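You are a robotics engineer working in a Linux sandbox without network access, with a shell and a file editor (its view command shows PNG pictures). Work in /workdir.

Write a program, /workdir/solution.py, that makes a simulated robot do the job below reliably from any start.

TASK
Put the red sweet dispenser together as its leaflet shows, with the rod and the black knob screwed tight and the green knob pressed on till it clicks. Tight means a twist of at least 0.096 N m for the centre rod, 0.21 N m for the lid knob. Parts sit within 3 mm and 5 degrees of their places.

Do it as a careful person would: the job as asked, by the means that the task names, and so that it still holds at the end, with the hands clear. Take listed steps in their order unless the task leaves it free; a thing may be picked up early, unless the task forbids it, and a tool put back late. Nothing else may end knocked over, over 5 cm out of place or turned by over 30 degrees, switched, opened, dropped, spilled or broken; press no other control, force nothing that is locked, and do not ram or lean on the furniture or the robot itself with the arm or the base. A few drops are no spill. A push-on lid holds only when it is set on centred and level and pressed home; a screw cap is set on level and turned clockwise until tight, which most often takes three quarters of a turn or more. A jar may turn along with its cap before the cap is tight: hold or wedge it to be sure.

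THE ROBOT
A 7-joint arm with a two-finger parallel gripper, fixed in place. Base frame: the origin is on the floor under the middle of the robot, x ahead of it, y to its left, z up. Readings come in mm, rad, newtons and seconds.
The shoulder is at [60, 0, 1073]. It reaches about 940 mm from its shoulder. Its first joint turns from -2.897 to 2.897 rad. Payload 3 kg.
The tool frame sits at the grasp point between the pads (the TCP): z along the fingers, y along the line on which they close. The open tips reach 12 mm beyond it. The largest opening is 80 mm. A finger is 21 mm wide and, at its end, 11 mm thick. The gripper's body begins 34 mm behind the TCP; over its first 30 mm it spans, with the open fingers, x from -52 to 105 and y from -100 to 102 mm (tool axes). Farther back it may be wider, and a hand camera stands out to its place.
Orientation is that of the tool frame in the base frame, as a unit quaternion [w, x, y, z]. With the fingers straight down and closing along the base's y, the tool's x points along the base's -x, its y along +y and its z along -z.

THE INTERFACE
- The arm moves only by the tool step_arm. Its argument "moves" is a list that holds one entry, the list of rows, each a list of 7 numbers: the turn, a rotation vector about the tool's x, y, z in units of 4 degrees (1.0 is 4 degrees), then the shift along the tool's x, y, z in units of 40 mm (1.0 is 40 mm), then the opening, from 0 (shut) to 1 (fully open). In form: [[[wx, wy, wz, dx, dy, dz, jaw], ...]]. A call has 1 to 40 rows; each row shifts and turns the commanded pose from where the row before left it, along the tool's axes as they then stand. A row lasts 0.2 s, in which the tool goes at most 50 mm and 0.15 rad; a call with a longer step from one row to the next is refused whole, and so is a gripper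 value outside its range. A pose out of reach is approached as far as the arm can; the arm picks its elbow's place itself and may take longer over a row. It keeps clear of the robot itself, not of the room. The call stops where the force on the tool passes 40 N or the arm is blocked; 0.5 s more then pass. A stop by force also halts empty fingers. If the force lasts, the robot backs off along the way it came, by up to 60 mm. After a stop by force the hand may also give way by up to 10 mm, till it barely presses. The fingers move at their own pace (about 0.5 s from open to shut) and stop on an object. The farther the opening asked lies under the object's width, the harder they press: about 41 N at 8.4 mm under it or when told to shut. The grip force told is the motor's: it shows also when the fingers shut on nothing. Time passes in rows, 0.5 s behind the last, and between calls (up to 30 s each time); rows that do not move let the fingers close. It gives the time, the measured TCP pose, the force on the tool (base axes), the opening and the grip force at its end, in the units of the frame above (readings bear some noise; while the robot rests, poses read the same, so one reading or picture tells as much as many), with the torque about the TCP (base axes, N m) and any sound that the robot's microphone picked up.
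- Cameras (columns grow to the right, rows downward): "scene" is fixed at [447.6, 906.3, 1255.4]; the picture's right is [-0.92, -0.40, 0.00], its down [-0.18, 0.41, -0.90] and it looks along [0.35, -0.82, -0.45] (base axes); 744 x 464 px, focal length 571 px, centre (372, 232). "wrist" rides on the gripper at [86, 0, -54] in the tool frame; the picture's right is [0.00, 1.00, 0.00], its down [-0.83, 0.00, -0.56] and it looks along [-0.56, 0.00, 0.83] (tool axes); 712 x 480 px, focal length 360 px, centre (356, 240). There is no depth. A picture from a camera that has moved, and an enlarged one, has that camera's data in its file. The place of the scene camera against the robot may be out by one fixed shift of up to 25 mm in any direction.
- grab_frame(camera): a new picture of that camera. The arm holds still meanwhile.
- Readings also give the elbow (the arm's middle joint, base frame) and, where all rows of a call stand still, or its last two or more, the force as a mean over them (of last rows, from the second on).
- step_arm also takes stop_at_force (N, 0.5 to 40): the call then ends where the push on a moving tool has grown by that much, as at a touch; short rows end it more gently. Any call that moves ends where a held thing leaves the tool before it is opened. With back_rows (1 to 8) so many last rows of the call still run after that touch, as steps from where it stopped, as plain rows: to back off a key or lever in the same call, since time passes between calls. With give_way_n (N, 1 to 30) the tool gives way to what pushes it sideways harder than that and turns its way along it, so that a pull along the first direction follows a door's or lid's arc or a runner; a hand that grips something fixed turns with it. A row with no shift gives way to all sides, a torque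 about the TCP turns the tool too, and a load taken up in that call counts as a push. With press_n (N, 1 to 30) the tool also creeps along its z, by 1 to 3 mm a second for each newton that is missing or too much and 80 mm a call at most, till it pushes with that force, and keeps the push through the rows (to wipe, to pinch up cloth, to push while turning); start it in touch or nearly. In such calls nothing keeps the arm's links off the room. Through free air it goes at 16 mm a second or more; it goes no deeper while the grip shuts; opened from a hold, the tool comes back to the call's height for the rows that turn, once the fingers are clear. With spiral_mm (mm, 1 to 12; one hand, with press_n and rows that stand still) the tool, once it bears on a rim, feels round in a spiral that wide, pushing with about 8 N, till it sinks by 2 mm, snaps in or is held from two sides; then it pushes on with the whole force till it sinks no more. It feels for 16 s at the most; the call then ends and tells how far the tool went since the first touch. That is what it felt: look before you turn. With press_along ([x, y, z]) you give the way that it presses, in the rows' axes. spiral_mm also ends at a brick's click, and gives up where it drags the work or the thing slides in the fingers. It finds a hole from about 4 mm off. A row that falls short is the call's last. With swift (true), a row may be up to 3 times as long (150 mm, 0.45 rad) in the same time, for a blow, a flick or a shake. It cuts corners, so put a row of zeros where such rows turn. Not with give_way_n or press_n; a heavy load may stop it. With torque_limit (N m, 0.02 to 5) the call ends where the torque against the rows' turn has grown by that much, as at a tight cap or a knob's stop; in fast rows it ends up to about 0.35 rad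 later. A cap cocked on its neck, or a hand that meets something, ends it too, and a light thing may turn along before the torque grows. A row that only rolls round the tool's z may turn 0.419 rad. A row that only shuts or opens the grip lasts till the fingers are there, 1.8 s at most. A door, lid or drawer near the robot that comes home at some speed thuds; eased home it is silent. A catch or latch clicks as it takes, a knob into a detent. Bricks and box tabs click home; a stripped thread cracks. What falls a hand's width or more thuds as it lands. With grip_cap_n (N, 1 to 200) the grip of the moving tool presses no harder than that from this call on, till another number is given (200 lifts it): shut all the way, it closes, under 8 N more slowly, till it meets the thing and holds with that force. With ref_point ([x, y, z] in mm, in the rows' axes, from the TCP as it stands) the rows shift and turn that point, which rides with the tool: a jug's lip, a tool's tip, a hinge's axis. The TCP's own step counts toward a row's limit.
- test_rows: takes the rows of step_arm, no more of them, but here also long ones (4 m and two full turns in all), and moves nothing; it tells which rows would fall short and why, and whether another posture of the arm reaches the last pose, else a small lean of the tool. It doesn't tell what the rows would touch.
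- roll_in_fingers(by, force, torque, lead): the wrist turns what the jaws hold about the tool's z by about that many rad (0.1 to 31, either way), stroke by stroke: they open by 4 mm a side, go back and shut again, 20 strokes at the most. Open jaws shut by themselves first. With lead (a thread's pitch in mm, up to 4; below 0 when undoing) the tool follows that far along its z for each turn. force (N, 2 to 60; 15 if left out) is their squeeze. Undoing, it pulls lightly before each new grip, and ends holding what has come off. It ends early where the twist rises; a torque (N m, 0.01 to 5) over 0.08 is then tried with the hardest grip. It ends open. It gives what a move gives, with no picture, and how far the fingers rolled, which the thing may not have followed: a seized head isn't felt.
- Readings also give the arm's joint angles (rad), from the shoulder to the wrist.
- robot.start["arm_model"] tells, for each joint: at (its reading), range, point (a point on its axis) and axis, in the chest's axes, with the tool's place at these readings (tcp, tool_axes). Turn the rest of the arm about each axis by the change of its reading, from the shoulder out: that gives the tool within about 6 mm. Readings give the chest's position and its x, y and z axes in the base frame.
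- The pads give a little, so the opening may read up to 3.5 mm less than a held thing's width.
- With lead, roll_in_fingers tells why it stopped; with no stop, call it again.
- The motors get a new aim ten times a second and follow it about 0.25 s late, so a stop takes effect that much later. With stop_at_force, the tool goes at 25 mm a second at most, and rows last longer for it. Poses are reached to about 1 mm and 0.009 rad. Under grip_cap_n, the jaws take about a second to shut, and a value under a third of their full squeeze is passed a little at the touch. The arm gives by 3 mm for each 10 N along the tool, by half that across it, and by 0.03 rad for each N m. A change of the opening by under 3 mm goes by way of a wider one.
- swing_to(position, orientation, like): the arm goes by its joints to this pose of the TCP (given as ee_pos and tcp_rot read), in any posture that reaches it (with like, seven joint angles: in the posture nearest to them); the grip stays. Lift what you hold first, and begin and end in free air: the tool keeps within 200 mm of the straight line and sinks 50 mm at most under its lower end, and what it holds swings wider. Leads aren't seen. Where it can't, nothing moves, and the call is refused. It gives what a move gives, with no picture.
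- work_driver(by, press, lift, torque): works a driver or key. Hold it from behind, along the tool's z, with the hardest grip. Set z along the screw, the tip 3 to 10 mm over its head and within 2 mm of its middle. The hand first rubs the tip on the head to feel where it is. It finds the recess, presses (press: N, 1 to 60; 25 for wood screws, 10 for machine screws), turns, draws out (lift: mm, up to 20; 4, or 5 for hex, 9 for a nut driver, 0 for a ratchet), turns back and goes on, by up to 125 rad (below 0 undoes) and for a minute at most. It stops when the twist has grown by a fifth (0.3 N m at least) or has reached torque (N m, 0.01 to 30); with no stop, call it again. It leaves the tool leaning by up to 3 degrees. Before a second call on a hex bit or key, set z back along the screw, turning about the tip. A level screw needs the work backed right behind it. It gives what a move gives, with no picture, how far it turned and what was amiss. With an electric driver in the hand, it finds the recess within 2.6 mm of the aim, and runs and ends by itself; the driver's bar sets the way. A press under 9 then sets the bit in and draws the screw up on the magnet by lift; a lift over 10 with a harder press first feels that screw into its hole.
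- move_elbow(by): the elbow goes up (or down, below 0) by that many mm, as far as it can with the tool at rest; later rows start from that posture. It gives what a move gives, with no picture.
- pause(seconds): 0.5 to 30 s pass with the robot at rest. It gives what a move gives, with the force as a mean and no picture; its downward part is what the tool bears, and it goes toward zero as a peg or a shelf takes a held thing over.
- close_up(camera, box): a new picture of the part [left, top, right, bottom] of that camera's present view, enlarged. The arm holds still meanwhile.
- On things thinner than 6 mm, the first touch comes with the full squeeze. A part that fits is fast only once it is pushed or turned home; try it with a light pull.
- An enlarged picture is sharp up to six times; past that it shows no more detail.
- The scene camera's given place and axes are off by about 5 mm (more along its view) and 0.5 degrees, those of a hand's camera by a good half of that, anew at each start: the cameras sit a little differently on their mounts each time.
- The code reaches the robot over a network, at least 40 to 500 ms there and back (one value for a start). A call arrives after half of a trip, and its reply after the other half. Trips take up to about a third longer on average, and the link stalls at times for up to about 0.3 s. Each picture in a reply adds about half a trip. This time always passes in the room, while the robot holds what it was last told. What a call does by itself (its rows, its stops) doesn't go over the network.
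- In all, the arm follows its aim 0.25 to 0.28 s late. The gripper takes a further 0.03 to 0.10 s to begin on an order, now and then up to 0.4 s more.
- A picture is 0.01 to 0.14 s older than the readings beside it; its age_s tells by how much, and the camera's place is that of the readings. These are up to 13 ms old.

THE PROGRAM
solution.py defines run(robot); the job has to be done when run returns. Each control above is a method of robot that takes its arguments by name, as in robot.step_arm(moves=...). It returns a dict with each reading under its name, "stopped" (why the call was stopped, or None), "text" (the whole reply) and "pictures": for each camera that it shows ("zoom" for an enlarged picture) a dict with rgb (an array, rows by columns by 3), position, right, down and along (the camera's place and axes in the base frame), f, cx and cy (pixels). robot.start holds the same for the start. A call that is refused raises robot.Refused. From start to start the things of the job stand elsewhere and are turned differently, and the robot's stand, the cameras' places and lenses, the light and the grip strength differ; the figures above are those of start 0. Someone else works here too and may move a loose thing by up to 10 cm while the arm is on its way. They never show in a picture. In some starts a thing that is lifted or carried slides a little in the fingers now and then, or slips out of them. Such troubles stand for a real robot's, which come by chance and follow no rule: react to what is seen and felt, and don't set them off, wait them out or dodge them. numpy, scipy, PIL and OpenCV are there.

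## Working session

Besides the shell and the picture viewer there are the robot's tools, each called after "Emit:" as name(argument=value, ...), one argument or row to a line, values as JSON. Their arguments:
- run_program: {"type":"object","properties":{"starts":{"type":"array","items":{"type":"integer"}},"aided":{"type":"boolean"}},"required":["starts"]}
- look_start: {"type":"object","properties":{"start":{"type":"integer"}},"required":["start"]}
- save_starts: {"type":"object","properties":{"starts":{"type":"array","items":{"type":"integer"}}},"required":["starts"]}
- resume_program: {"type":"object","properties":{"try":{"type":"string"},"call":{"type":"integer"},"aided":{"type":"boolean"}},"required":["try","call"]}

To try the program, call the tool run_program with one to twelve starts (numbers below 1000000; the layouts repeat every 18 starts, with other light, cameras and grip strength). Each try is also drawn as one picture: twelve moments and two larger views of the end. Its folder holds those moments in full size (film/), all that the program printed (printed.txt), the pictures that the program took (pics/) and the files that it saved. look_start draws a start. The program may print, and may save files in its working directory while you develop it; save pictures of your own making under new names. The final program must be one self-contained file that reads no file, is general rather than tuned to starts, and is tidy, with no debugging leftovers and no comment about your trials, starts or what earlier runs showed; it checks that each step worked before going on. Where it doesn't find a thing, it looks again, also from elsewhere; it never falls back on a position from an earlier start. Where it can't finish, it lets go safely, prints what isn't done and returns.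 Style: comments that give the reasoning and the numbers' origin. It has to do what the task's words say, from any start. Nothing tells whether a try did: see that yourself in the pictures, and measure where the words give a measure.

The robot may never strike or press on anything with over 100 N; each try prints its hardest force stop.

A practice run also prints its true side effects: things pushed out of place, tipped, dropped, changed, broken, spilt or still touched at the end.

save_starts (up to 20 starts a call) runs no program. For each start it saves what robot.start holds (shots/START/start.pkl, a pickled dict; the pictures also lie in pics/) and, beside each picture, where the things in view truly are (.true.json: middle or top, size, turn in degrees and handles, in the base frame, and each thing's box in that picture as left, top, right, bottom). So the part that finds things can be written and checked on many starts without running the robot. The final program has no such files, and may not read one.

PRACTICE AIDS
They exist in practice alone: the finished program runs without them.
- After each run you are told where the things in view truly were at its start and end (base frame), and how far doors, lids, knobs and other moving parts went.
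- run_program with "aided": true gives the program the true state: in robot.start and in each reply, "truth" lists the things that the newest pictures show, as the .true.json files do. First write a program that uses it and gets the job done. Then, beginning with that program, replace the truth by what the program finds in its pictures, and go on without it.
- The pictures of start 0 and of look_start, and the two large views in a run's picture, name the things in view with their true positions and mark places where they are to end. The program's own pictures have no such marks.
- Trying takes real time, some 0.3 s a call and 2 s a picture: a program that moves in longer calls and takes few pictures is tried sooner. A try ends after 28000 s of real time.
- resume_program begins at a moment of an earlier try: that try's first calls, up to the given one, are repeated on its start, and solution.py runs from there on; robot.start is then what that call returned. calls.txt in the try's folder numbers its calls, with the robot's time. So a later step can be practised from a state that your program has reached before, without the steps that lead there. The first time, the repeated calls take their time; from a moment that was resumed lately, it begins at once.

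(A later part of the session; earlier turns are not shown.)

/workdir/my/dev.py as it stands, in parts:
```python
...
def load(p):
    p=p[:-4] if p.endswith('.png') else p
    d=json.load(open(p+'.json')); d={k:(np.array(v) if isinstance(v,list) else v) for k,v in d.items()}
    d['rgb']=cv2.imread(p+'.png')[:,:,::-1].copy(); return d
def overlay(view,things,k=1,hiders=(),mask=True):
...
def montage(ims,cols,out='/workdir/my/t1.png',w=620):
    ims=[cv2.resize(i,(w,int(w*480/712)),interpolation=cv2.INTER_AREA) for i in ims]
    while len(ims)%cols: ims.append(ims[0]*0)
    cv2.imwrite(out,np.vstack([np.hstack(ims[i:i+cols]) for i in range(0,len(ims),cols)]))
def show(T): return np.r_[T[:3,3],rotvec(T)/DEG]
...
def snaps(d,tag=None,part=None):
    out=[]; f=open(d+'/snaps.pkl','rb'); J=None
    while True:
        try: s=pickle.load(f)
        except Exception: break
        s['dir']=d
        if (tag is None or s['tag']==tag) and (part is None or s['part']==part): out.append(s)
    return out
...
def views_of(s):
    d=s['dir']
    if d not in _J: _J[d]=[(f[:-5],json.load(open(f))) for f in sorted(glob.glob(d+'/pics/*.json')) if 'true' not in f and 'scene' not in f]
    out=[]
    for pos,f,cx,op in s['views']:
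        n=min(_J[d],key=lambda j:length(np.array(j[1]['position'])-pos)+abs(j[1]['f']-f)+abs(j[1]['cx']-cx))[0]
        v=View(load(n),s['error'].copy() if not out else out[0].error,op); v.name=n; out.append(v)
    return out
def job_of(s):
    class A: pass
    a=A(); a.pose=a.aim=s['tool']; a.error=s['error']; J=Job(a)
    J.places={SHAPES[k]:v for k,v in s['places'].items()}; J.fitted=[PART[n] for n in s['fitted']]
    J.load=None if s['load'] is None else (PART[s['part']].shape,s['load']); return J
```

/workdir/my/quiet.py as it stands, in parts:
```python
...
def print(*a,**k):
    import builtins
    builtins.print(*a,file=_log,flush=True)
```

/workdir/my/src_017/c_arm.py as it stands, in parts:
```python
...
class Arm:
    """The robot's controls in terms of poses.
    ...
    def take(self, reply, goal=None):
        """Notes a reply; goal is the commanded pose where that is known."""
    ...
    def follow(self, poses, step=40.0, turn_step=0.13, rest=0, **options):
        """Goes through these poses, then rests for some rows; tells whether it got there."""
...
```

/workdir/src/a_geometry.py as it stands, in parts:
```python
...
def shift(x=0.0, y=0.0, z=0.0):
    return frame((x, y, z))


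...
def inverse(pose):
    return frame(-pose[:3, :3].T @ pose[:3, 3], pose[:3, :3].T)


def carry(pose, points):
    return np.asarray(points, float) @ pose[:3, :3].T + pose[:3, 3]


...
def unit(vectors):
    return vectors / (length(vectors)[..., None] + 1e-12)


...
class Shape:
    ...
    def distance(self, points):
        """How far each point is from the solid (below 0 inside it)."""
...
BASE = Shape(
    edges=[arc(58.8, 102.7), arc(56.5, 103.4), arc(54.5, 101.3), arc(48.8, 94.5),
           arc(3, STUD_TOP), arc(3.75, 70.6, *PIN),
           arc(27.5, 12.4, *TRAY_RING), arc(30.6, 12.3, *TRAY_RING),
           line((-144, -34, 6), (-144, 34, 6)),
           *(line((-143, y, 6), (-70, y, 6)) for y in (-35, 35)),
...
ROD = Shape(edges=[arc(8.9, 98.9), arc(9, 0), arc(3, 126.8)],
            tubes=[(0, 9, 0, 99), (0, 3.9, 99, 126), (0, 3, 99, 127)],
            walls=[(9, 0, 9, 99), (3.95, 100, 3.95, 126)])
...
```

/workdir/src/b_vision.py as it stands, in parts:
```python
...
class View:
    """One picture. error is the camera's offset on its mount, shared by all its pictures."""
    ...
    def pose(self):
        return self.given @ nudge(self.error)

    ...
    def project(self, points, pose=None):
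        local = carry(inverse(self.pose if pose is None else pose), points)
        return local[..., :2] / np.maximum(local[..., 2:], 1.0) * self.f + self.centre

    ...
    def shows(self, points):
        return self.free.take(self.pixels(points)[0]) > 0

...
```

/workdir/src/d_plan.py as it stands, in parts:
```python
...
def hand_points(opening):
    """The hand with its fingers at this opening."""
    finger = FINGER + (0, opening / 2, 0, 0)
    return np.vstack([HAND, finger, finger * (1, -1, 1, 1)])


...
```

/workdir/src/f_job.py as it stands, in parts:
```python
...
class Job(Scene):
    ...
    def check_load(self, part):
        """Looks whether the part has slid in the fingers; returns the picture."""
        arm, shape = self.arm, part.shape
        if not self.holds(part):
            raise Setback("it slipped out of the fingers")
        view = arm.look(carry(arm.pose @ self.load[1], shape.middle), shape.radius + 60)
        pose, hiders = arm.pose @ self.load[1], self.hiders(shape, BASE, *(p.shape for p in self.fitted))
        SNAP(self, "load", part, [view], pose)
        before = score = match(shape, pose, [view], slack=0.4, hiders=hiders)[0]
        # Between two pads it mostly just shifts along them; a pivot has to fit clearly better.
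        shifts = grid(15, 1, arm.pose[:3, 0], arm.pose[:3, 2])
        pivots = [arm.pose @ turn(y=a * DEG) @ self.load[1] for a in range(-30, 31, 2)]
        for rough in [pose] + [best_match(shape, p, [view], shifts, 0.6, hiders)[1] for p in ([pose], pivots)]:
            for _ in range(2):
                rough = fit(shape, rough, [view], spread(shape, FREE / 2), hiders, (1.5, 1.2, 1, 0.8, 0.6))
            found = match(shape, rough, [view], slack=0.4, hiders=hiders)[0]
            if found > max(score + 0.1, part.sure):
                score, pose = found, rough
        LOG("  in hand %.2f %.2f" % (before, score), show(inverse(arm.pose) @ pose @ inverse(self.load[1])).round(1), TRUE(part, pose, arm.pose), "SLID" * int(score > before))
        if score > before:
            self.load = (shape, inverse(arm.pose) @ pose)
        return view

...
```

```bash
cd /workdir && for d in runs/01[2-9]_*; do echo "$d: $(grep -a 'SETBACK.*\(slipped\|left the tool\)' $d/log.txt | awk '{printf "%s %s; ", $2, $0}' | sed 's/SETBACK//g; s/the held thing left the tool; the commanded pose is now the measured one/LEFT/g; s/it slipped out of the fingers/SLIP/g' | cut -c1-300) | slid: $(grep -a -c SLID $d/log.txt) | seated $(grep -a -c '^seated' $d/log.txt)"; done
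```

```text
runs/012_start1:  | slid: 0 | seated 4
runs/013_start1:  | slid: 0 | seated 15
runs/013_start14:  | slid: 0 | seated 8
runs/013_start15:  | slid: 0 | seated 4
runs/013_start2:  | slid: 0 | seated 8
runs/013_start3:  | slid: 0 | seated 8
runs/013_start4:  | slid: 0 | seated 16
runs/013_start8:  | slid: 0 | seated 1
runs/013_start9: rod  rod stopped in row 28: LEFT 0.0;  | slid: 0 | seated 6
runs/014_start8:  | slid: 0 | seated 0
runs/015_start8:  | slid: 0 | seated 0
runs/015_start9:  | slid: 0 | seated 0
runs/016_start8:  | slid: 0 | seated 0
runs/017_start0:  | slid: 0 | seated 0
runs/017_start1:  | slid: 6 | seated 6
runs/017_start14:  | slid: 1 | seated 6
runs/017_start15:  | slid: 4 | seated 7
runs/017_start16:  | slid: 1 | seated 10
runs/017_start17:  | slid: 3 | seated 4
runs/017_start2:  | slid: 0 | seated 3
runs/017_start3:  | slid: 3 | seated 9
runs/017_start4:  | slid: 1 | seated 6
runs/017_start5:  | slid: 3 | seated 6
runs/017_start8:  | slid: 5 | seated 6
runs/017_start9: wheel  wheel LEFT 0.1 [-119.26  294.87  177.19] 170.2;  | slid: 6 | seated 6
runs/018_start16:  | slid: 0 | seated 0
runs/019_start0:  | slid: 6 | seated 10
runs/019_start1:  | slid: 2 | seated 9
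runs/019_start11: rod  rod LEFT 0.0 [-101.45 -143.85  247.34] 335.3;  | slid: 1 | seated 3
runs/019_start12:  | slid: 0 | seated 3
runs/019_start14:  | slid: 4 | seated 6
runs/019_start15: wheel  wheel LEFT 0.3 [  0.03  -1.26 179.1 ] 161.1;  | slid: 4 | seated 6
runs/019_start16:  | slid: 1 | seated 6
runs/019_start2:  | slid: 7 | seated 7
runs/019_start4:  | slid: 0 | seated 3
runs/019_start6:  | slid: 8 | seated 3
runs/019_start8: cup  cup LEFT 0.0 [-114.98   -1.13  221.28] 713.6;  | slid: 1 | seated 8
runs/019_start9: lid  lid LEFT 0.1 [ 73.21 178.12 179.59] 543.5;  | slid: 2 | seated 9
```

```bash
cd /workdir && python3 - <<'EOF'
import cv2,numpy as np,glob
a=[cv2.imread(f) for f in ['runs/019_start2/film/10_1093s.png','runs/019_start14/film/06'+glob.glob('runs/019_start14/film/06*')[0].split('/06')[-1]]]
print([x.shape for x in a])
cv2.imwrite('my/t1.png',np.vstack(a))
EOF
sed -n 365,373p runs/019_start2/calls.txt; grep -a -m1 "forearm" runs/019_start2/log.txt | cut -c1-600
```

```text
[(400, 640, 3), (400, 640, 3)]
365 987.0 s swing_to
366 989.2 s swing_to
367 989.6 s close_up
368 994.5 s swing_to
369 994.8 s close_up
370 996.6 s step_arm
371 999.1 s step_arm
372 1000.9 s swing_to
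373 1002.4 s swing_to
    [371 step_arm] stopped in row 5: the arm was blocked (forearm on something outside); the commanded pose is now the measured one ['the forearm leant on something, up to 44 N', 'hardest press of base, trunk or arm so far: 42 N']
```

View /workdir/my/t1.png

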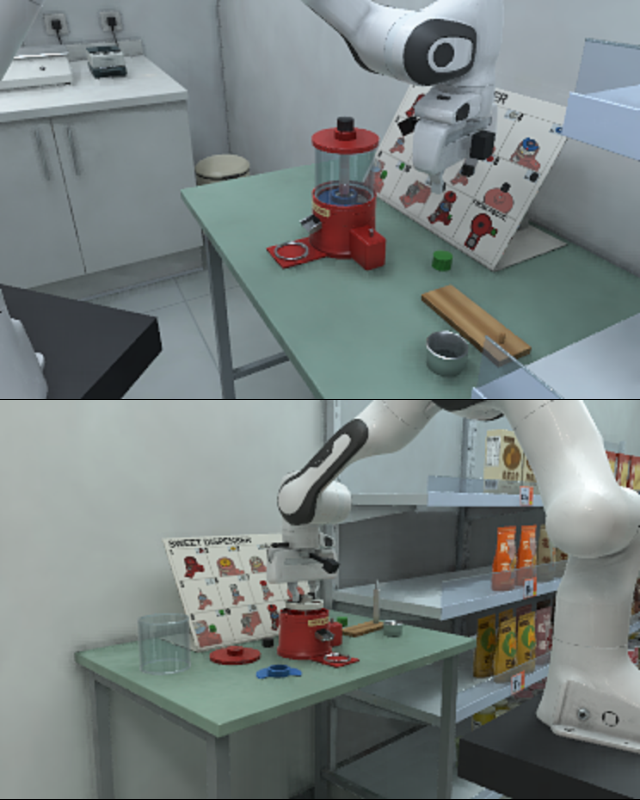

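```bash
cd /workdir && grep -a -B8 -A8 "left the tool" runs/019_start15/log.txt | cut -c1-200 | head -24; grep -a -B5 -A8 "left the tool" runs/019_start9/log.txt | cut -c1-200 | head -18; grep -a -h "heard\|LEFT\|slipped" runs/017_*/log.txt runs/013_*/log.txt| grep -a -v snap | cut -c1-160 | head -20
```

```text
  site 0.92 0.93 [ 0.09 -0.09  0.03]
seated gear 0.75 [ 0.55  0.03 -0.79  0.36 -0.34  0.  ] true[-1.4  0.1  0.6] 133.6
  free [-103.79  296.17    0.2    -0.     -0.04  -44.84]
inspect wheel 0.95 0.95 [-103.82  296.23    0.      0.      0.    -44.84]
grip wheel best_seating 0.18 [ 96.13 697.42 767.17  -6.13  -0.     0.  ]
last look 0.96 [-0.07  0.05  0.  ] true[-0.5  0.5 -0.2]
gripped 34.6 22.9 [-0.14  0.16  0.31] [-0.1  -0.63 -0.56  0.    0.16 -0.  ]
  in hand 0.92 0.92 [ 0.  0.  0.  0. -0.  0.] true[-0.4  0.7  0. ] 
    [79 swing_to] the held thing left the tool; the commanded pose is now the measured one ['heard: thud']
SETBACK wheel the held thing left the tool; the commanded pose is now the measured one 0.3 [  0.03  -1.26 179.1 ] 161.1
  free [-107.46   14.41   -0.5     0.83    0.6   -44.84]
  free [-104.66   -5.28   33.93  -84.13   96.66   48.52]
inspect wheel 0.0 0.07 [-107.42   14.36    0.      0.      0.    -44.83]
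  free [-259.48   -1.51   -1.35    0.45    0.22  -44.84]
  free [-251.78   -3.39   22.32  173.04    6.27  -46.39]
inspect wheel 0.0 0.11 [-251.78   -3.39   22.32  173.04    6.27  -46.39]
  noted board [(0.91, [69.0, -263.0, 0.0]), (0.74, [65.0, -278.0, 0.0])]
  noted wheel [(0.94, [-44.0, 204.0, 0.0]), (0.92, [-44.0, 205.0, 0.0])]
inspect lid 0.98 0.97 [ 73.36 177.84   0.     0.     0.    -0.03]
grip lid best_seating 0.14 [ 25.32 659.87 763.45   4.68   5.     0.  ]
last look 0.96 [ 0.1  -0.05  0.  ] true[-0.6  0.9  0.4]
gripped 38.4 27.2 [-0.03 -0.08  0.97] [ 0.25  0.56 -0.37  0.24 -0.18  0.18]
  in hand 0.96 0.96 [-0.  0.  0.  0.  0. -0.] true[-0.   0.3 -0.6] 
    [188 swing_to] the held thing left the tool; the commanded pose is now the measured one ['heard: thud']
SETBACK lid the held thing left the tool; the commanded pose is now the measured one 0.1 [ 73.21 178.12 179.59] 543.5
  free [ 83.68 171.94   0.46  -0.03   0.05  -0.03]
inspect lid 0.63 0.96 [ 83.97 171.91   0.     0.     0.    -0.03]
grip lid best_seating 0.14 [ 24.46 667.01 763.45  -4.47   5.     0.  ]
last look 0.97 [-0.21  0.36  0.  ] true[0.1 0.4 0.4]
gripped 37.8 26.6 [0.08 0.07 0.13] [ 0.51  0.42  0.91  0.07 -0.1  -0.05]
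  in hand 0.81 0.95 [-0.2 -0.2  1.1 -0.1 -0.3 -0. ] true[ 0.1  1.2 -0.5] SLID
  in hand 0.92 0.92 [ 0. -0. -0.  0.  0. -0.] true[ 0.1  0.8 -0.6] 
  site 0.88 0.89 [-0.15  0.24  0.07]
 [228 step_arm] stopped in row 2: the force on the tool changed by as much as was asked; the commanded pose now lies on the row's line, as far along as the tool
 [102 step_arm] stopped in row 28: the held thing left the tool; the commanded pose is now the measured one ['heard: thud']
```

```bash
cd /workdir && export OMP_NUM_THREADS=1 OPENBLAS_NUM_THREADS=1; cat > my/t41.py <<'EOF'
exec(open('my/dev.py').read())
ims=[]
S=snaps('runs/019_start6','load','rod')
for s in S[:2]:
    v=views_of(s)[0]; ims.append(overlay(v,[(ROD,s['pose'])],1))
S=snaps('runs/019_start0','load','rod')
for s in S[:2]:
    v=views_of(s)[0]; ims.append(overlay(v,[],1))
montage(ims,2,w=712)
EOF
timeout 300 python3 -u my/t41.py
```

```text
(no output)
```

View /workdir/my/t1.png

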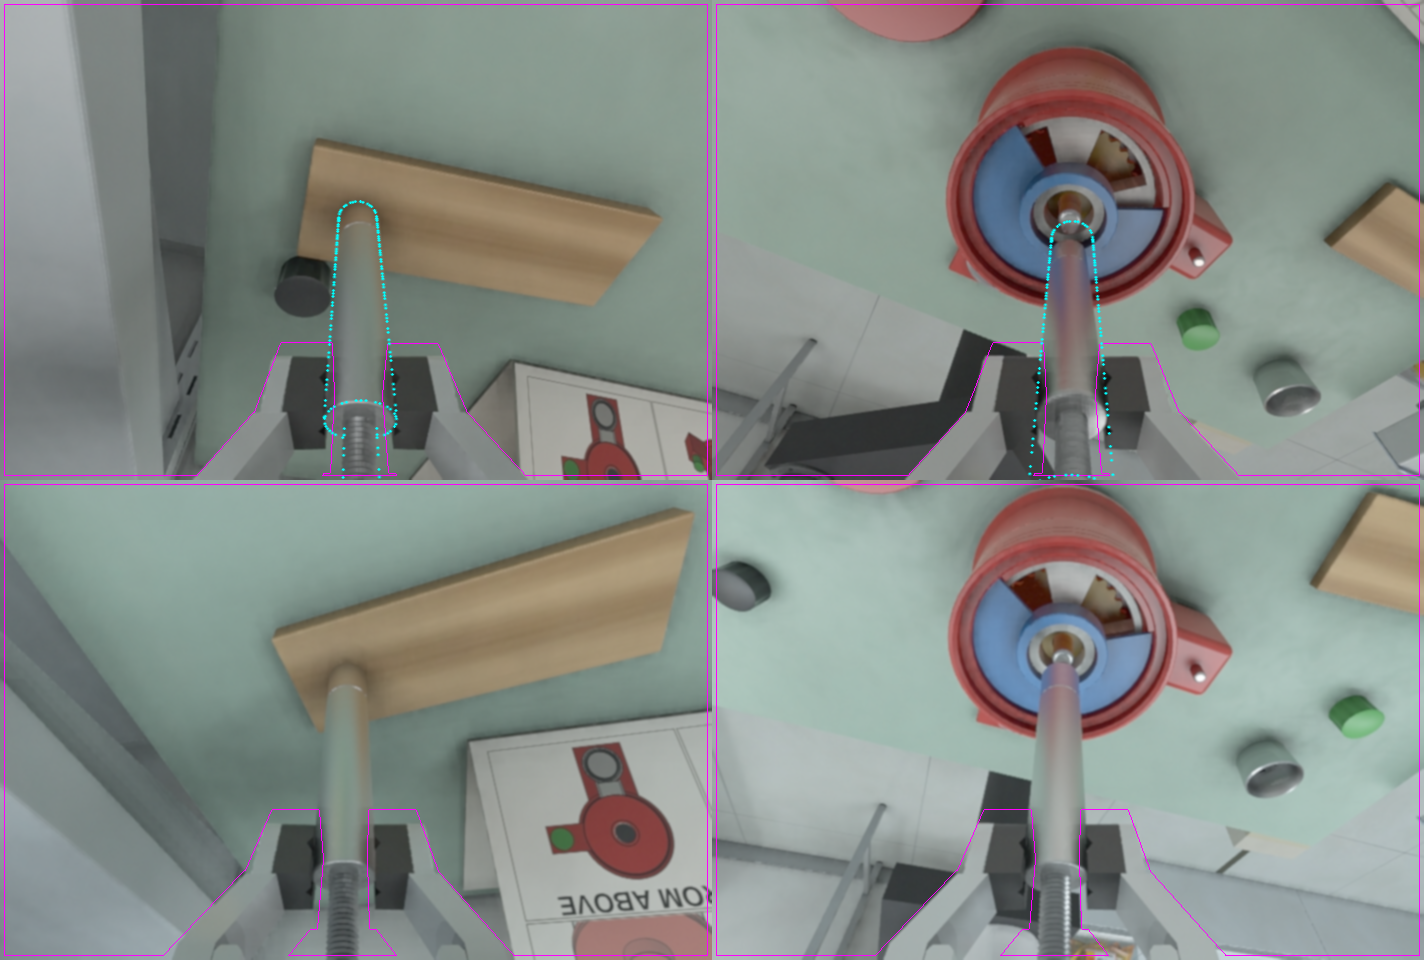

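```bash
cd /workdir && for d in runs/019_*; do awk -v d=${d#runs/019_} '/^inspect/{p=$2} /^gripped/{n=0} /in hand/{n++; if($0~/SLID/) print d,p,n,$0}' $d/log.txt; done | sed 's/  */ /g; s/in hand//' | cut -c1-120 | grep -v "start6 rod"
```

```text
start0 drum 1  0.60 0.71 [-4.7 -0.2 0.8 0.1 1.5 -0. ] true[ 0.7 -0.6 1. ] tilt 1 SLID
start0 drum 6  0.59 0.72 [ 0.1 0.2 0.8 -0.1 0.1 0.1] true[1.2 0.2 0.8] tilt 1 SLID
start0 drum 8  0.61 0.71 [-6.4 -2. 8.1 -0.6 5.4 0.4] true[ 2.4 0.5 -5.7] tilt 2 SLID
start0 drum 9  0.47 0.64 [ 8. -0.2 -8.6 0. -5.9 -0. ] true[0.5 0.7 1.1] tilt 7 SLID
start0 drum 1  0.59 0.78 [-1.2 1. 0.5 0.5 -0. -0.3] true[-0.8 -1.1 1.2] SLID
start0 lid 1  0.78 0.96 [-0.4 0. 1.7 -0. 0.3 -0. ] true[ 0.7 -0.6 0.2] SLID
start1 gear 1  0.67 0.77 [ 1.5 0.2 -0.4 -0.6 0.3 -0. ] true[-0.5 0.1 1.7] SLID
start1 cup 1  0.69 0.79 [-0.6 0.3 -0.1 0.9 -0.6 -0.3] true[1.8 0.3 0.2] SLID
start11 black 1  0.77 0.91 [ 0. 0.1 0.8 -0.1 0.3 -0. ] true[ 1.9 -0.1 -0.2] SLID
start14 wheel 3  0.53 0.90 [ 1. 0.2 0.1 1.6 -7.6 0.1] true[-1.9 -1. 0.1] tilt 7 SLID
start14 drum 1  0.69 0.84 [ 0.9 0.5 0.3 0.1 -0.2 -0. ] true[-0.2 -1.6 -0.5] SLID
start14 drum 2  0.58 0.85 [ 0.3 -0.2 3.1 -0.7 -0.2 -0. ] true[-0.5 -1. -1.8] tilt 1 SLID
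start14 lid 1  0.70 0.93 [-0.2 -0. 1.7 0. -0.3 0. ] true[-1.2 -0.5 -0.5] SLID
start15 wheel 1  0.58 0.95 [ 2.7 0.1 -1.9 0.3 1.8 -0. ] true[-1.2 0.7 -0.1] tilt 2 SLID
start15 wheel 2  0.54 0.93 [ 1.2 0. -0. -0.1 1.3 0. ] true[-0.7 1.3 0. ] tilt 2 SLID
start15 rod 1  0.71 0.82 [-0.7 0.2 0.2 0.8 0.1 -0. ] true[ 1.5 0.4 -0.7] tilt 1 SLID
start15 drum 2  0.67 0.78 [-0.3 0.9 0.1 -0.1 0.3 0. ] true[-0.9 0.6 0.7] SLID
start16 drum 1  0.50 0.73 [-1.1 -0. 0.2 -0.1 -0.2 0. ] true[ 0.1 -0.1 -0.2] SLID
start2 gear 2  0.48 0.75 [ 0.2 -0. 1. 0.1 -0.3 0. ] true[-0.3 -1. 0.7] SLID
start2 drum 2  0.58 0.71 [ 6.4 0.3 1.2 -0. -0. 0. ] true[-9.7 -0.6 4.6] tilt 3 SLID
start2 drum 3  0.60 0.76 [-1.3 0.5 2.5 0. -5.9 -0. ] true[-2.3 -1.5 -0.1] tilt 3 SLID
start2 drum 8  0.58 0.81 [-4.5 -0.7 5.7 -0.3 2.4 0. ] true[-1.7 0.8 0.2] tilt 2 SLID
start2 drum 11  0.52 0.62 [-1.4 -0.6 0.7 -0.3 -1.8 0. ] true[ 2.1 1.4 -0.8] tilt 2 SLID
start2 drum 2  0.77 0.87 [-1. 0.6 0.4 -0.1 0.2 0. ] true[-0.1 -1. -0.3] SLID
start2 lid 2  0.75 0.92 [ 0.8 -0. 0.7 0.2 -0.1 0. ] true[ 1.1 -0.6 0.8] SLID
start6 green 1  0.48 0.94 [-0.3 -1.1 -0.9 -5.6 0.1 -1. ] true[ 0.9 -0.3 -0.8] tilt 1 SLID
start8 cup 1  0.65 0.77 [-0.4 0.2 -0.2 1.2 -0.5 -0.4] true[ 1.3 -0.8 -0. ] SLID
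start9 wheel 2  0.29 0.93 [ 0.3 -0.1 5.3 -0.1 -0.1 -0. ] true[-0.2 0.4 -0.5] SLID
start9 lid 1  0.81 0.95 [-0.2 -0.2 1.1 -0.1 -0.3 -0. ] true[ 0.1 1.2 -0.5] SLID
```

```bash
cd /workdir && export OMP_NUM_THREADS=1 OPENBLAS_NUM_THREADS=1; cat > my/t42.py <<'EOF'
exec(open('my/dev.py').read())
def truth_in(f,name):
    try: t=json.load(open(f[:-4]+'.true.json'))
    except Exception: return None
    for x in t['things']:
        if x['name']==name: return x
rows=[]
for d,name,tn in (('runs/019_start11','rod','centre rod'),('runs/019_start6','rod','centre rod'),('runs/019_start8','cup','catch cup')):
    S=snaps(d,'inspect',name); T=[s['truth'][tn] for s in S if tn in s['truth'] and s['truth'][tn].get('tilt',0)>60]
    if not T: print(d,'none',[s['truth'].get(tn) for s in S][-3:]); continue
    print(d,T[-1]); c=np.array(T[-1]['centre']); err=S[-1]['error']
    F=sorted(glob.glob(d+'/pics/*_wrist.png')); row=[]
    for f in F[::-1]:
        v=View(load(f),err,80); q=v.project(c)
        if v.shows(c[None])[0] and len(row)<6:
            im=overlay(v,[],1,mask=False); im=cv2.copyMakeBorder(im,100,100,100,100,cv2.BORDER_CONSTANT)
            x,y=(q+100).astype(int); row.append(cv2.resize(im[y-90:y+90,x-90:x+90],(270,270),interpolation=cv2.INTER_CUBIC))
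    while len(row)<6: row.append(np.zeros((270,270,3),np.uint8))
    rows.append(np.hstack(row))
cv2.imwrite('my/t1.png',np.vstack(rows))
EOF
timeout 300 python3 -u my/t42.py; ls runs/019_start6/; cat runs/019_start6/printed.txt | tail -5 | cut -c1-300
```

```text
runs/019_start11 {'name': 'centre rod', 'centre': [422.0, 262.0, 749.0], 'size': [18.0, 18.0, 128.0], 'yaw': 48.0, 'tilt': 90, 'foot_top_z': [737.0, 761.0]}
runs/019_start6 {'name': 'centre rod', 'centre': [186.0, 690.0, 749.0], 'size': [18.0, 18.0, 128.0], 'yaw': 54.0, 'tilt': 90, 'foot_top_z': [737.0, 761.0]}
runs/019_start8 {'name': 'catch cup', 'centre': [446.0, 225.0, 766.0], 'size': [55.0, 54.0, 34.0], 'yaw': -78.0, 'tilt': 85, 'foot_top_z': [728.0, 804.0]}
calls.txt
film
film.png
log.txt
pics
printed.txt
snaps.pkl
solution.py
Not done: rod, drum, lid, black knob, green knob, cup (rod: there is no place to look from).
```

View /workdir/my/t1.png

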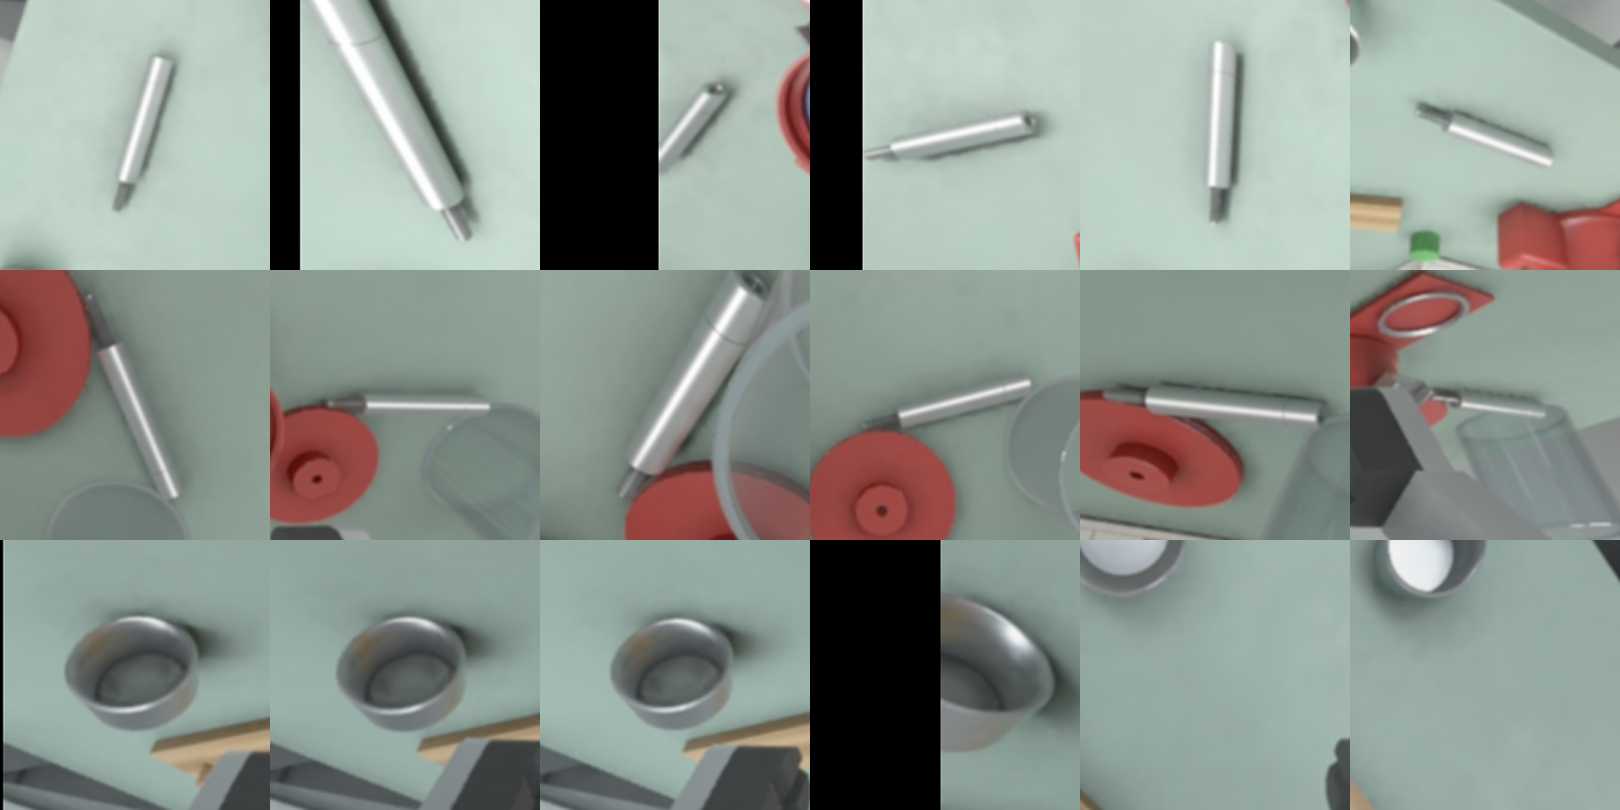

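```bash
cd /workdir && grep -a -B1 "  met" runs/019_start14/log.txt | cut -c1-220 | head -8; for s in 0 2; do echo "== $s"; awk '/inspect drum/{f=1} /inspect lid/{f=0} f' runs/019_start$s/log.txt | grep -av "centred\|  free\|  site 0" | sed 's/  */ /g' | cut -c1-130 | head -42; done
```

```text
last look 0.91 [0.11 0.4  0.  ] true[ 1.  -0.5  0.3]
  met [ 0.69 -0.88 -9.64  0.31  0.3  -0.14] [0.3 0.6 0.6]
--
last look 0.93 [-0.23  0.7   0.  ] true[ 1.1 -0.4  0.3]
  met [ 10.08   0.05 -39.97   0.27   0.32  -0.26] [1.1 0.4 0.5]
--
last look 0.9 [-0.06  0.    0.  ] true[ 1.2 -0.   0.3]
  met [  8.37   1.06 -36.64   0.01   0.08   0.04] [ 0.1  0.3 -0.5]
== 0
inspect drum 0.82 0.8 [127.31 297.15 0. 0. 0. -0.01]
grip drum best_seating 1.25 [ 29.88 875.78 851.85 20.12 -30. -0. ]
last look 0.75 [-0.55 -0.28 0. ] true[ 1. -0.3 -0.1]
gripped 3.5 40.8 [ 0.08 -0.01 0.02] [ 0.22 0.97 0.11 0.04 -0.17 0.15]
 in hand 0.60 0.71 [-4.7 -0.2 0.8 0.1 1.5 -0. ] true[ 0.7 -0.6 1. ] tilt 1 SLID
 in hand 0.63 0.63 [-0. 0. -0. 0. 0. 0.] true[ 0.8 -0. 0.9] tilt 2 
 lowered [-0.38 -0.63 98.71] [-0.1 -0.7 1.2] True
 press 6 {} [-0.54 0.09 98.81] [0.23 0.11 4.16] [0.01, 0.22, -0.05] None []
 AGAIN
 in hand 0.67 0.67 [-0. -0. -0. -0. 0. 0.] true[0.6 0.5 1.3] tilt 2 
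 site anew 0.85 0.85 [ 0.3 -0.52 -0.35]
 site anew 0.84 0.84 [ 0.65 -0.46 -2.1 ]
 in hand 0.59 0.59 [-0. -0. -0. 0. 0. 0.] true[0.5 0.8 1.5] tilt 1 
 lowered [-0.28 -0.58 98.77] [ 0.1 -0.9 0.5] True
 press 6 {} [-0.25 0.18 98.2 ] [0.22 0.2 4.1 ] [0.04, 0.17, -0.01] None []
 AGAIN
 in hand 0.61 0.61 [-0. -0. -0. 0. 0. 0.] true[ 0.9 -0.1 1. ] tilt 1 
 site anew 0.84 0.84 [ 0.22 -0.13 -0. ]
 site anew 0.84 0.84 [ 0.08 -0.02 -0.45]
 in hand 0.59 0.72 [ 0.1 0.2 0.8 -0.1 0.1 0.1] true[1.2 0.2 0.8] tilt 1 SLID
 in hand 0.72 0.72 [-0. 0. -0. 0. 0. -0.] true[ 0.5 -0.2 0.7] tilt 1 
 lowered [ 0.38 -0.64 102.58] [-0.2 2. 0. ] True
 lowered [ 1.68 0.07 103.21] [-0.8 -0.5 -1.3] True
 lowered [ 0.34 0.66 101.41] [-0.2 -0.6 -0.9] True
 lowered [ 0.4 -0.63 102.84] [0.1 1.5 0.3] True
 lowered [-0.16 2.06 98.21] [ 0.8 -0.3 0. ] True
 press 6 {} [-0.22 2.37 98.11] [0.32 0.09 4.28] [-0.04, 0.17, 0.02] None []
 AGAIN
SETBACK drum it doesn't go in 3.5 [ 4.42 54.62 221.57] 751.0
 in hand 0.61 0.71 [-6.4 -2. 8.1 -0.6 5.4 0.4] true[ 2.4 0.5 -5.7] tilt 2 SLID
 in hand 0.47 0.64 [ 8. -0.2 -8.6 0. -5.9 -0. ] true[0.5 0.7 1.1] tilt 7 SLID
 set down [124.31 300.05 2.2 0.85 -1.03 -29.88] [-0.9 0.3 -0.1]
inspect drum 0.8 0.79 [121.1 301.09 0. 0. 0. -30.01]
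grip drum best_seating 1.22 [ 30.46 881.23 851.85 9.54 -30. 0. ]
last look 0.76 [-0.27 -0.23 0. ] true[ 1. -0.5 -0.1]
gripped 3.4 41.0 [ 0. 0.05 -0.11] [ 0.13 -0.85 -0.73 0.12 0.03 0.25]
 in hand 0.59 0.78 [-1.2 1. 0.5 0.5 -0. -0.3] true[-0.8 -1.1 1.2] SLID
 in hand 0.68 0.68 [-0. -0. -0. 0. -0. 0.] true[-1.2 -1.4 0.9] 
 lowered [ 0.45 1.24 100.89] [-0.4 0.6 -0.1] True
 lowered [ 0.55 0.42 101.66] [-2. 0.8 0.5] True
 lowered [ -0.45 0.34 101.89] [1.5 1.2 0. ] True
 lowered [ 0.75 0.04 102.19] [-1.6 0.1 -0.7] True
== 2
inspect drum 0.79 0.79 [127.68 312.91 0. 0. 0. -44.96]
grip drum best_seating 0.77 [ 80.39 819.32 850.04 39.61 -10. 0. ]
last look 0.78 [ 0.57 -0. 0. ] true[ 0.3 -0. -0.4]
gripped 3.4 37.0 [ 0.14 -0.02 -0.25] [ 0.12 -0.76 0.41 -0.01 0.08 0.23]
 in hand 0.75 0.75 [ 0. 0. 0. 0. 0. -0.] true[0.4 0.5 0.2] 
 in hand 0.58 0.71 [ 6.4 0.3 1.2 -0. -0. 0. ] true[-9.7 -0.6 4.6] tilt 3 SLID
 in hand 0.60 0.76 [-1.3 0.5 2.5 0. -5.9 -0. ] true[-2.3 -1.5 -0.1] tilt 3 SLID
 in hand 0.75 0.75 [-0. -0. -0. -0. -0. 0.] true[-2.8 -0.9 0. ] tilt 3 
 lowered [ 0.8 -0.09 98.54] [-0.6 -0.3 -0.2] True
 press 6 {} [ 0.59 0.6 98.05] [-2.72 -1.49 4.02] [0.03, 0.04, -0.09] None []
 AGAIN
 in hand 0.74 0.74 [-0. -0. -0. -0. -0. -0.] true[-2.4 -0.7 -0.3] tilt 3 
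 site anew 0.84 0.85 [-0.11 -0.55 0. ]
 site anew 0.84 0.84 [-0.5 -0.27 -0.06]
 in hand 0.75 0.75 [-0. -0. -0. -0. -0. -0.] true[-2.2 -0.6 0.2] tilt 3 
 lowered [ 0.68 -0.38 98.59] [-0.4 0.5 0. ] True
 press 6 {} [ 0.57 0.25 98.21] [-3.05 -1.65 3.83] [0.0, 0.06, -0.01] None []
 AGAIN
 in hand 0.74 0.74 [-0. -0. -0. 0. -0. 0.] true[-1.9 -1. -0. ] tilt 3 
 site anew 0.85 0.85 [ 0. -0.4 0. ]
 site anew 0.84 0.85 [-0.31 -0.36 -0.13]
 in hand 0.58 0.81 [-4.5 -0.7 5.7 -0.3 2.4 0. ] true[-1.7 0.8 0.2] tilt 2 SLID
 in hand 0.71 0.71 [-0. -0. -0. 0. -0. 0.] true[-1.2 0.4 0.4] tilt 2 
 lowered [ 0.03 -0.24 103.41] [-1.5 0.4 0.3] True
 lowered [ 0.67 0.96 103.51] [-0.2 0. 0.1] True
 lowered [ -0.11 0.04 103.01] [-0.3 -0.2 -0.2] True
 lowered [ 0.03 -0.66 103.11] [-0.1 -0.1 0.6] True
 lowered [ -0.06 0.8 102.95] [0.2 0.3 0.3] True
 lowered [ -0.69 -1.25 101.75] [ 0.2 0.1 -1.2] True
 AGAIN
SETBACK drum it doesn't go in 3.0 [-19.19 48.11 232.92] 688.8
 in hand 0.75 0.75 [-0. -0. -0. -0. -0. 0.] true[-1.9 0. 0.5] tilt 1 
 in hand 0.52 0.62 [-1.4 -0.6 0.7 -0.3 -1.8 0. ] true[ 2.1 1.4 -0.8] tilt 2 SLID
 set down [-54.24 291.37 -1.15 0.15 -0.07 -74.84] [ 0.3 -0.7 0.1]
inspect drum 0.83 0.84 [-56.43 291.22 0. 0. 0. -74.96]
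grip drum best_seating 0.52 [ 88.77 688.75 848.39 1.23 -0. 0. ]
last look 0.81 [0.36 0.26 0. ] true[ 0.4 -0.6 -0.4]
gripped 3.1 37.2 [-0.09 0.24 0.29] [-0.85 -0.27 0.11 -0. 0. -0. ]
 in hand 0.68 0.68 [ 0. 0. -0. -0. 0. -0.] true[-0.3 -0.2 0.3] 
 in hand 0.77 0.87 [-1. 0.6 0.4 -0.1 0.2 0. ] true[-0.1 -1. -0.3] SLID
 in hand 0.86 0.86 [-0. 0. -0. -0. -0. 0.] true[ 0.4 -0.2 -0.3] 
 lowered [-0.32 0.54 95.89] [-1.1 -0.3 -0.1] True
```

```bash
cd /workdir && awk '$2>355 && $2<415' runs/019_start14/calls.txt | tr '\n' ';'; cat my/build.sh; cat > my/x_look.py <<'EOF'
def run(robot):
    print(robot.start["text"][:900])
    robot.grab_frame(camera="wrist")
    p=robot.grab_frame(camera="scene")["pictures"]["scene"]
    v=View(p,np.zeros(6)); q=v.project(np.array(robot.start["ee_pos"])+(0,0,50.))
    robot.close_up(camera="scene",box=[int(q[0]-100),int(q[1]-62),int(q[0]+100),int(q[1]+62)])
EOF
sh my/build.sh my/x_look.py
```

```text
144 363.0 s swing_to;145 364.2 s swing_to;146 364.6 s close_up;147 366.5 s step_arm;148 370.0 s step_arm;149 372.8 s step_arm;150 374.1 s step_arm;151 375.8 s swing_to;152 376.1 s grab_frame;153 379.2 s swing_to;154 379.5 s close_up;155 404.1 s swing_to;156 405.8 s swing_to;157 407.9 s step_arm;158 408.2 s close_up;159 410.1 s step_arm;160 412.1 s step_arm;161 414.9 s step_arm;cd /workdir; cat src/*.py my/debug.py $1 > solution.py
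```

Emit:
resume_program(
  try="runs/019_start14",
  call=148,
  aided=true,
)

```text
start 14: the program ran to its end; ended at 362 s after 3 calls; force stops 0; side effects: di base is still touched; picture: runs/020_start14/film.png
truly, at the start (base frame, mm): drive gear middle [600.0, -141.0, 750.0], turned 33.0 degrees; portion wheel middle [571.0, 358.0, 753.0], turned -177.0 degrees; guard plate middle [609.0, 202.0, 747.0], turned 60.0 degrees; dispenser drum middle [808.0, 353.0, 795.0], turned 101.0 degrees; dispenser lid middle [763.0, 200.0, 752.0], turned -86.0 degrees; catch cup middle [649.0, -246.0, 757.0], turned -103.0 degrees; centre rod middle [743.0, -288.0, 816.0], turned -85.0 degrees; lid knob middle [793.0, 77.0, 750.0], turned 47.0 degrees; turning knob middle [824.0, -230.0, 752.0], turned 71.0 degrees
truly, at the end (base frame, mm): guard plate middle [671.0, 56.0, 835.0], turned -90.0 degrees; dispenser drum middle [808.0, 353.0, 795.0], turned 101.0 degrees; dispenser lid middle [763.0, 200.0, 752.0], turned -86.0 degrees; catch cup middle [649.0, -246.0, 757.0], turned -103.0 degrees; centre rod middle [743.0, -288.0, 816.0], turned -85.0 degrees; lid knob middle [793.0, 77.0, 750.0], turned 47.0 degrees; turning knob middle [824.0, -230.0, 752.0], turned 71.0 degrees; dispenser base middle [644.0, 31.0, 795.0], turned -90.0 degrees; dispenser leaflet middle [950.0, 29.0, 873.0], turned -91.0 degrees; peg board middle [738.0, -230.0, 754.0], turned -85.0 degrees
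time: 360.4
ee_pos: [801.8, 94.1, 771.0]
tcp_rot: [-0.042, 0.169, 0.983, -0.057]
force: [1.8, -0.3, -0.2]
moment: [-0.02, 0.15, 0.06]
grip_width: 75.9
grip_force: 0.1
joint angles: [0.152, 1.124, -0.012, 1.045, -0.08, 1.089, 0.527]
elbow: [375.6, 46.1, 1135.3]
joints allow a turn about the tool's z of: [1.745, -4.363]
chest position: [-0.1, 0.1, 1073.1]
chest axes: [[1.0, 0.0, 0.0], [0.0, 1.0, 0.0], [0.0, 0.0, 1.0]]
stopped in row 12: the force on the tool changed by as much as was asked; the commanded pose now lies on the row's line, as far along as the tool got
```

```bash
cd /workdir && export OMP_NUM_THREADS=1; ls runs/020_start14/pics | tail; cat > my/t43.py <<'EOF'
exec(open('my/dev.py').read())
d='runs/020_start14'
F=sorted(glob.glob(d+'/pics/*_zoom.png'))[-1]; W=sorted(glob.glob(d+'/pics/*_wrist.png'))[-1]
s=snaps('runs/019_start14','last look','black knob')[0]; J=job_of(s)
w=View(load(W),s['error']); tool=w.tool
print(show(inverse(J.site)@tool))
pts=hand_points(76); P=carry(inverse(J.site)@tool,pts[:,:3]); dist=BASE.distance(P)-pts[:,3]
for k in np.argsort(dist)[:6]: print(pts[k],P[k],dist[k])
montage([cv2.imread(F),cv2.imread(W)],2,w=760)
EOF
python3 my/t43.py
```

```text
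181_wrist.json
181_wrist.png
182_scene.json
182_scene.png
183_zoom.json
183_zoom.png
[ 119.03   39.44   31.12  -29.55 -172.24   10.06]
[ 32.  -81.6 -46.    5. ] [ 67.12 -21.69  89.15] 6.734766749740331
[109. -14. -49.   4.] [17.18 67.83 88.56] 7.173993684184197
[ 94. -14. -49.   4.] [31.27 62.78 87.57] 7.339792011078018
[109. -14. -60.   4.] [18.32 68.91 99.44] 8.50938834618016
[ 32.  -81.6 -64.    5. ] [ 69.   -19.92 106.97] 8.605177071938682
[ 94. -14. -60.   4.] [32.42 63.87 98.46] 8.821924211406852
```

View /workdir/my/t1.png

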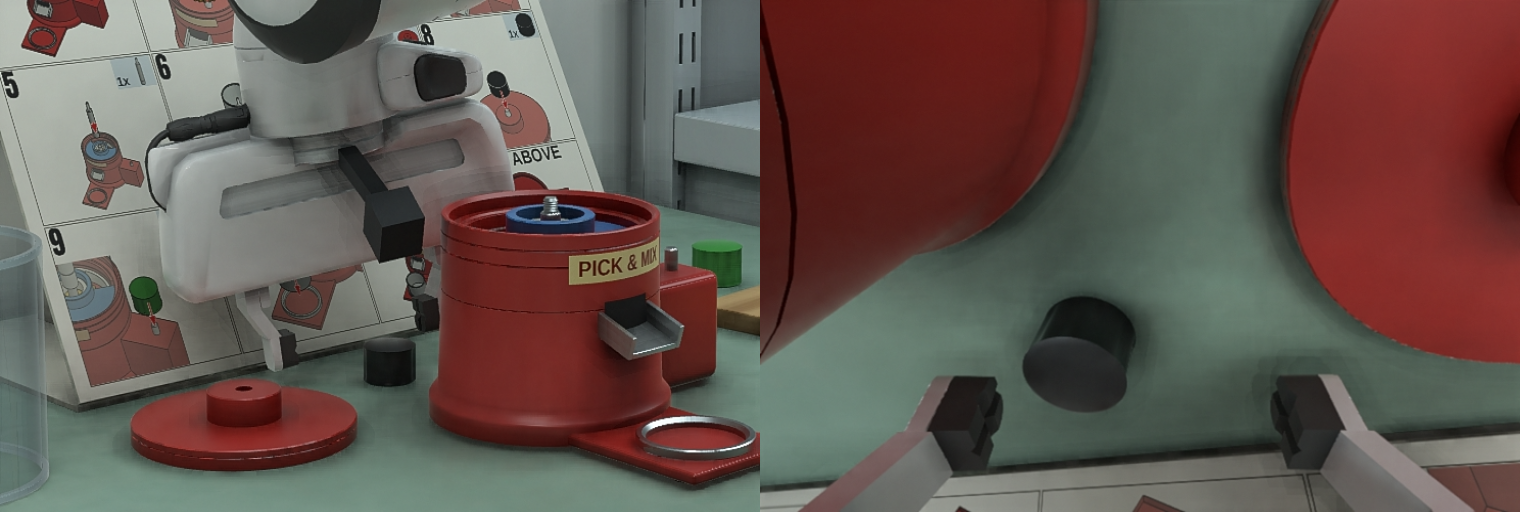

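```bash
cd /workdir && cat > my/x_look.py <<'EOF'
def run(robot):
    arm=Arm(robot); p0=arm.aim
    def rep(t):
        r=arm.take(robot.pause(seconds=1.5),arm.aim); print(t,(arm.pose[:3,3]-p0[:3,3]).round(1),arm.force,r["moment"])
    rep("start")
    for pre,d in [((0,0,0),(0,0,-12)),((0,8,0),(0,0,-12)),((6,0,0),(0,0,-12)),((0,10,0),(-25,0,0)),((5,0,0),(0,-25,0)),((0,10,15),(-25,0,0)),((5,0,15),(0,-25,0))]:
        arm.follow([shift(*pre)@p0],3,rest=2); rep("pre")
        ok=arm.follow([shift(*d)@arm.aim],0.7,stop_at_force=3)
        print("  ",pre,d,ok,(arm.pose[:3,3]-p0[:3,3]).round(1),arm.force,arm.reply["moment"])
        if not ok:
            arm.follow([shift(*unit(np.array(d,float))*0.6)@arm.aim],0.7); rep("   pressed")
        arm.follow([shift(*pre)@p0],3)
EOF
sh my/build.sh my/x_look.py
```

```text
(no output)
```

Emit:
resume_program(
  try="runs/019_start14",
  call=148,
  aided=true,
)

```text
start 14: the program ran to its end; ended at 454 s after 43 calls; force stops 0; side effects: none; picture: runs/021_start14/film.png
truly, at the start (base frame, mm): drive gear middle [600.0, -141.0, 750.0], turned 33.0 degrees; portion wheel middle [571.0, 358.0, 753.0], turned -177.0 degrees; guard plate middle [609.0, 202.0, 747.0], turned 60.0 degrees; dispenser drum middle [808.0, 353.0, 795.0], turned 101.0 degrees; dispenser lid middle [763.0, 200.0, 752.0], turned -86.0 degrees; catch cup middle [649.0, -246.0, 757.0], turned -103.0 degrees; centre rod middle [743.0, -288.0, 816.0], turned -85.0 degrees; lid knob middle [793.0, 77.0, 750.0], turned 47.0 degrees; turning knob middle [824.0, -230.0, 752.0], turned 71.0 degrees
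truly, at the end (base frame, mm): guard plate middle [671.0, 56.0, 835.0], turned -90.0 degrees; dispenser drum middle [808.0, 353.0, 795.0], turned 101.0 degrees; dispenser lid middle [763.0, 200.0, 752.0], turned -86.0 degrees; catch cup middle [649.0, -246.0, 757.0], turned -103.0 degrees; centre rod middle [743.0, -288.0, 816.0], turned -85.0 degrees; lid knob middle [793.0, 77.0, 750.0], turned 47.0 degrees; turning knob middle [824.0, -230.0, 752.0], turned 71.0 degrees; dispenser base middle [644.0, 31.0, 795.0], turned -90.0 degrees; dispenser leaflet middle [950.0, 29.0, 873.0], turned -91.0 degrees; peg board middle [738.0, -230.0, 754.0], turned -85.0 degrees
start [0.  0.  0.1] [ 2.    0.47 -0.28] [-0.05, 0.11, 0.08]
pre [0.  0.  0.1] [ 1.9   0.52 -0.21] [-0.01, 0.1, 0.03]
   (0, 0, 0) (0, 0, -12) False [ 0.4  0.6 -2. ] [-0.4  0.6  0.4] [-0.03, 0.0, 0.0]
   pressed [ 0.3  1.  -1.9] [ 2.52 -0.14  1.11] [-0.02, 0.28, 0.13]
pre [-0.3  7.4  0.4] [ 4.95 -1.34 -0.23] [0.09, 0.31, 0.32]
   (0, 8, 0) (0, 0, -12) False [-0.1  8.   0.3] [-0.5  0.6  0.6] [0.02, 0.0, -0.02]
   pressed [ 0.2  7.7 -0.3] [0.45 0.13 0.28] [-0.02, 0.11, 0.02]
pre [ 5.8  0.1 -0.3] [ 0.05  0.03 -0.07] [-0.01, 0.01, -0.03]
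   (6, 0, 0) (0, 0, -12) False [  6.1  -0.1 -12.6] [ 0.2 -0.6 -0.3] [-0.01, 0.0, 0.0]
   pressed [  6.1   0.  -12.6] [0.05 0.1  0.13] [-0.01, 0.02, -0.01]
pre [-0.1  9.8 -0.2] [0.61 0.3  0.12] [-0.05, 0.02, -0.02]
   (0, 10, 0) (-25, 0, 0) False [-0.2  9.8 -0.2] [ 0.9  0.9 -0.4] [-0.01, 0.04, 0.03]
   pressed [-1.2 10.4 -0.2] [ 5.37  1.19 -1.05] [-0.02, 0.31, 0.21]
pre [ 5.  -0.3 -0.1] [0.01 0.11 0.01] [-0.04, -0.01, 0.02]
   (5, 0, 0) (0, -25, 0) False [  4.3 -18.1  -1.7] [-1.2  0.1 -0.2] [-0.04, -0.03, -0.02]
   pressed [  3.9 -17.9  -1.5] [-0.05  2.01 -0.42] [-0.19, -0.05, -0.2]
pre [ 0.1  9.6 15.7] [0.17 0.15 0.14] [-0.01, -0.03, -0.01]
   (0, 10, 15) (-25, 0, 0) False [-7.8 10.9 15.4] [0.8 0.5 0. ] [0.0, -0.02, 0.02]
   pressed [-8.8  9.9 15.6] [1.06 0.31 1.03] [-0.09, 0.09, 0.02]
pre [ 3.9  0.6 14.8] [-0.23 -0.01 -0.15] [0.03, 0.0, 0.03]
   (5, 0, 15) (0, -25, 0) False [  2.7 -16.9  13.6] [ 0.2 -0.4 -0.4] [-0.04, 0.06, -0.03]
   pressed [  3.5 -17.5  13.7] [0.55 0.44 0.07] [-0.01, 0.06, -0.06]
```

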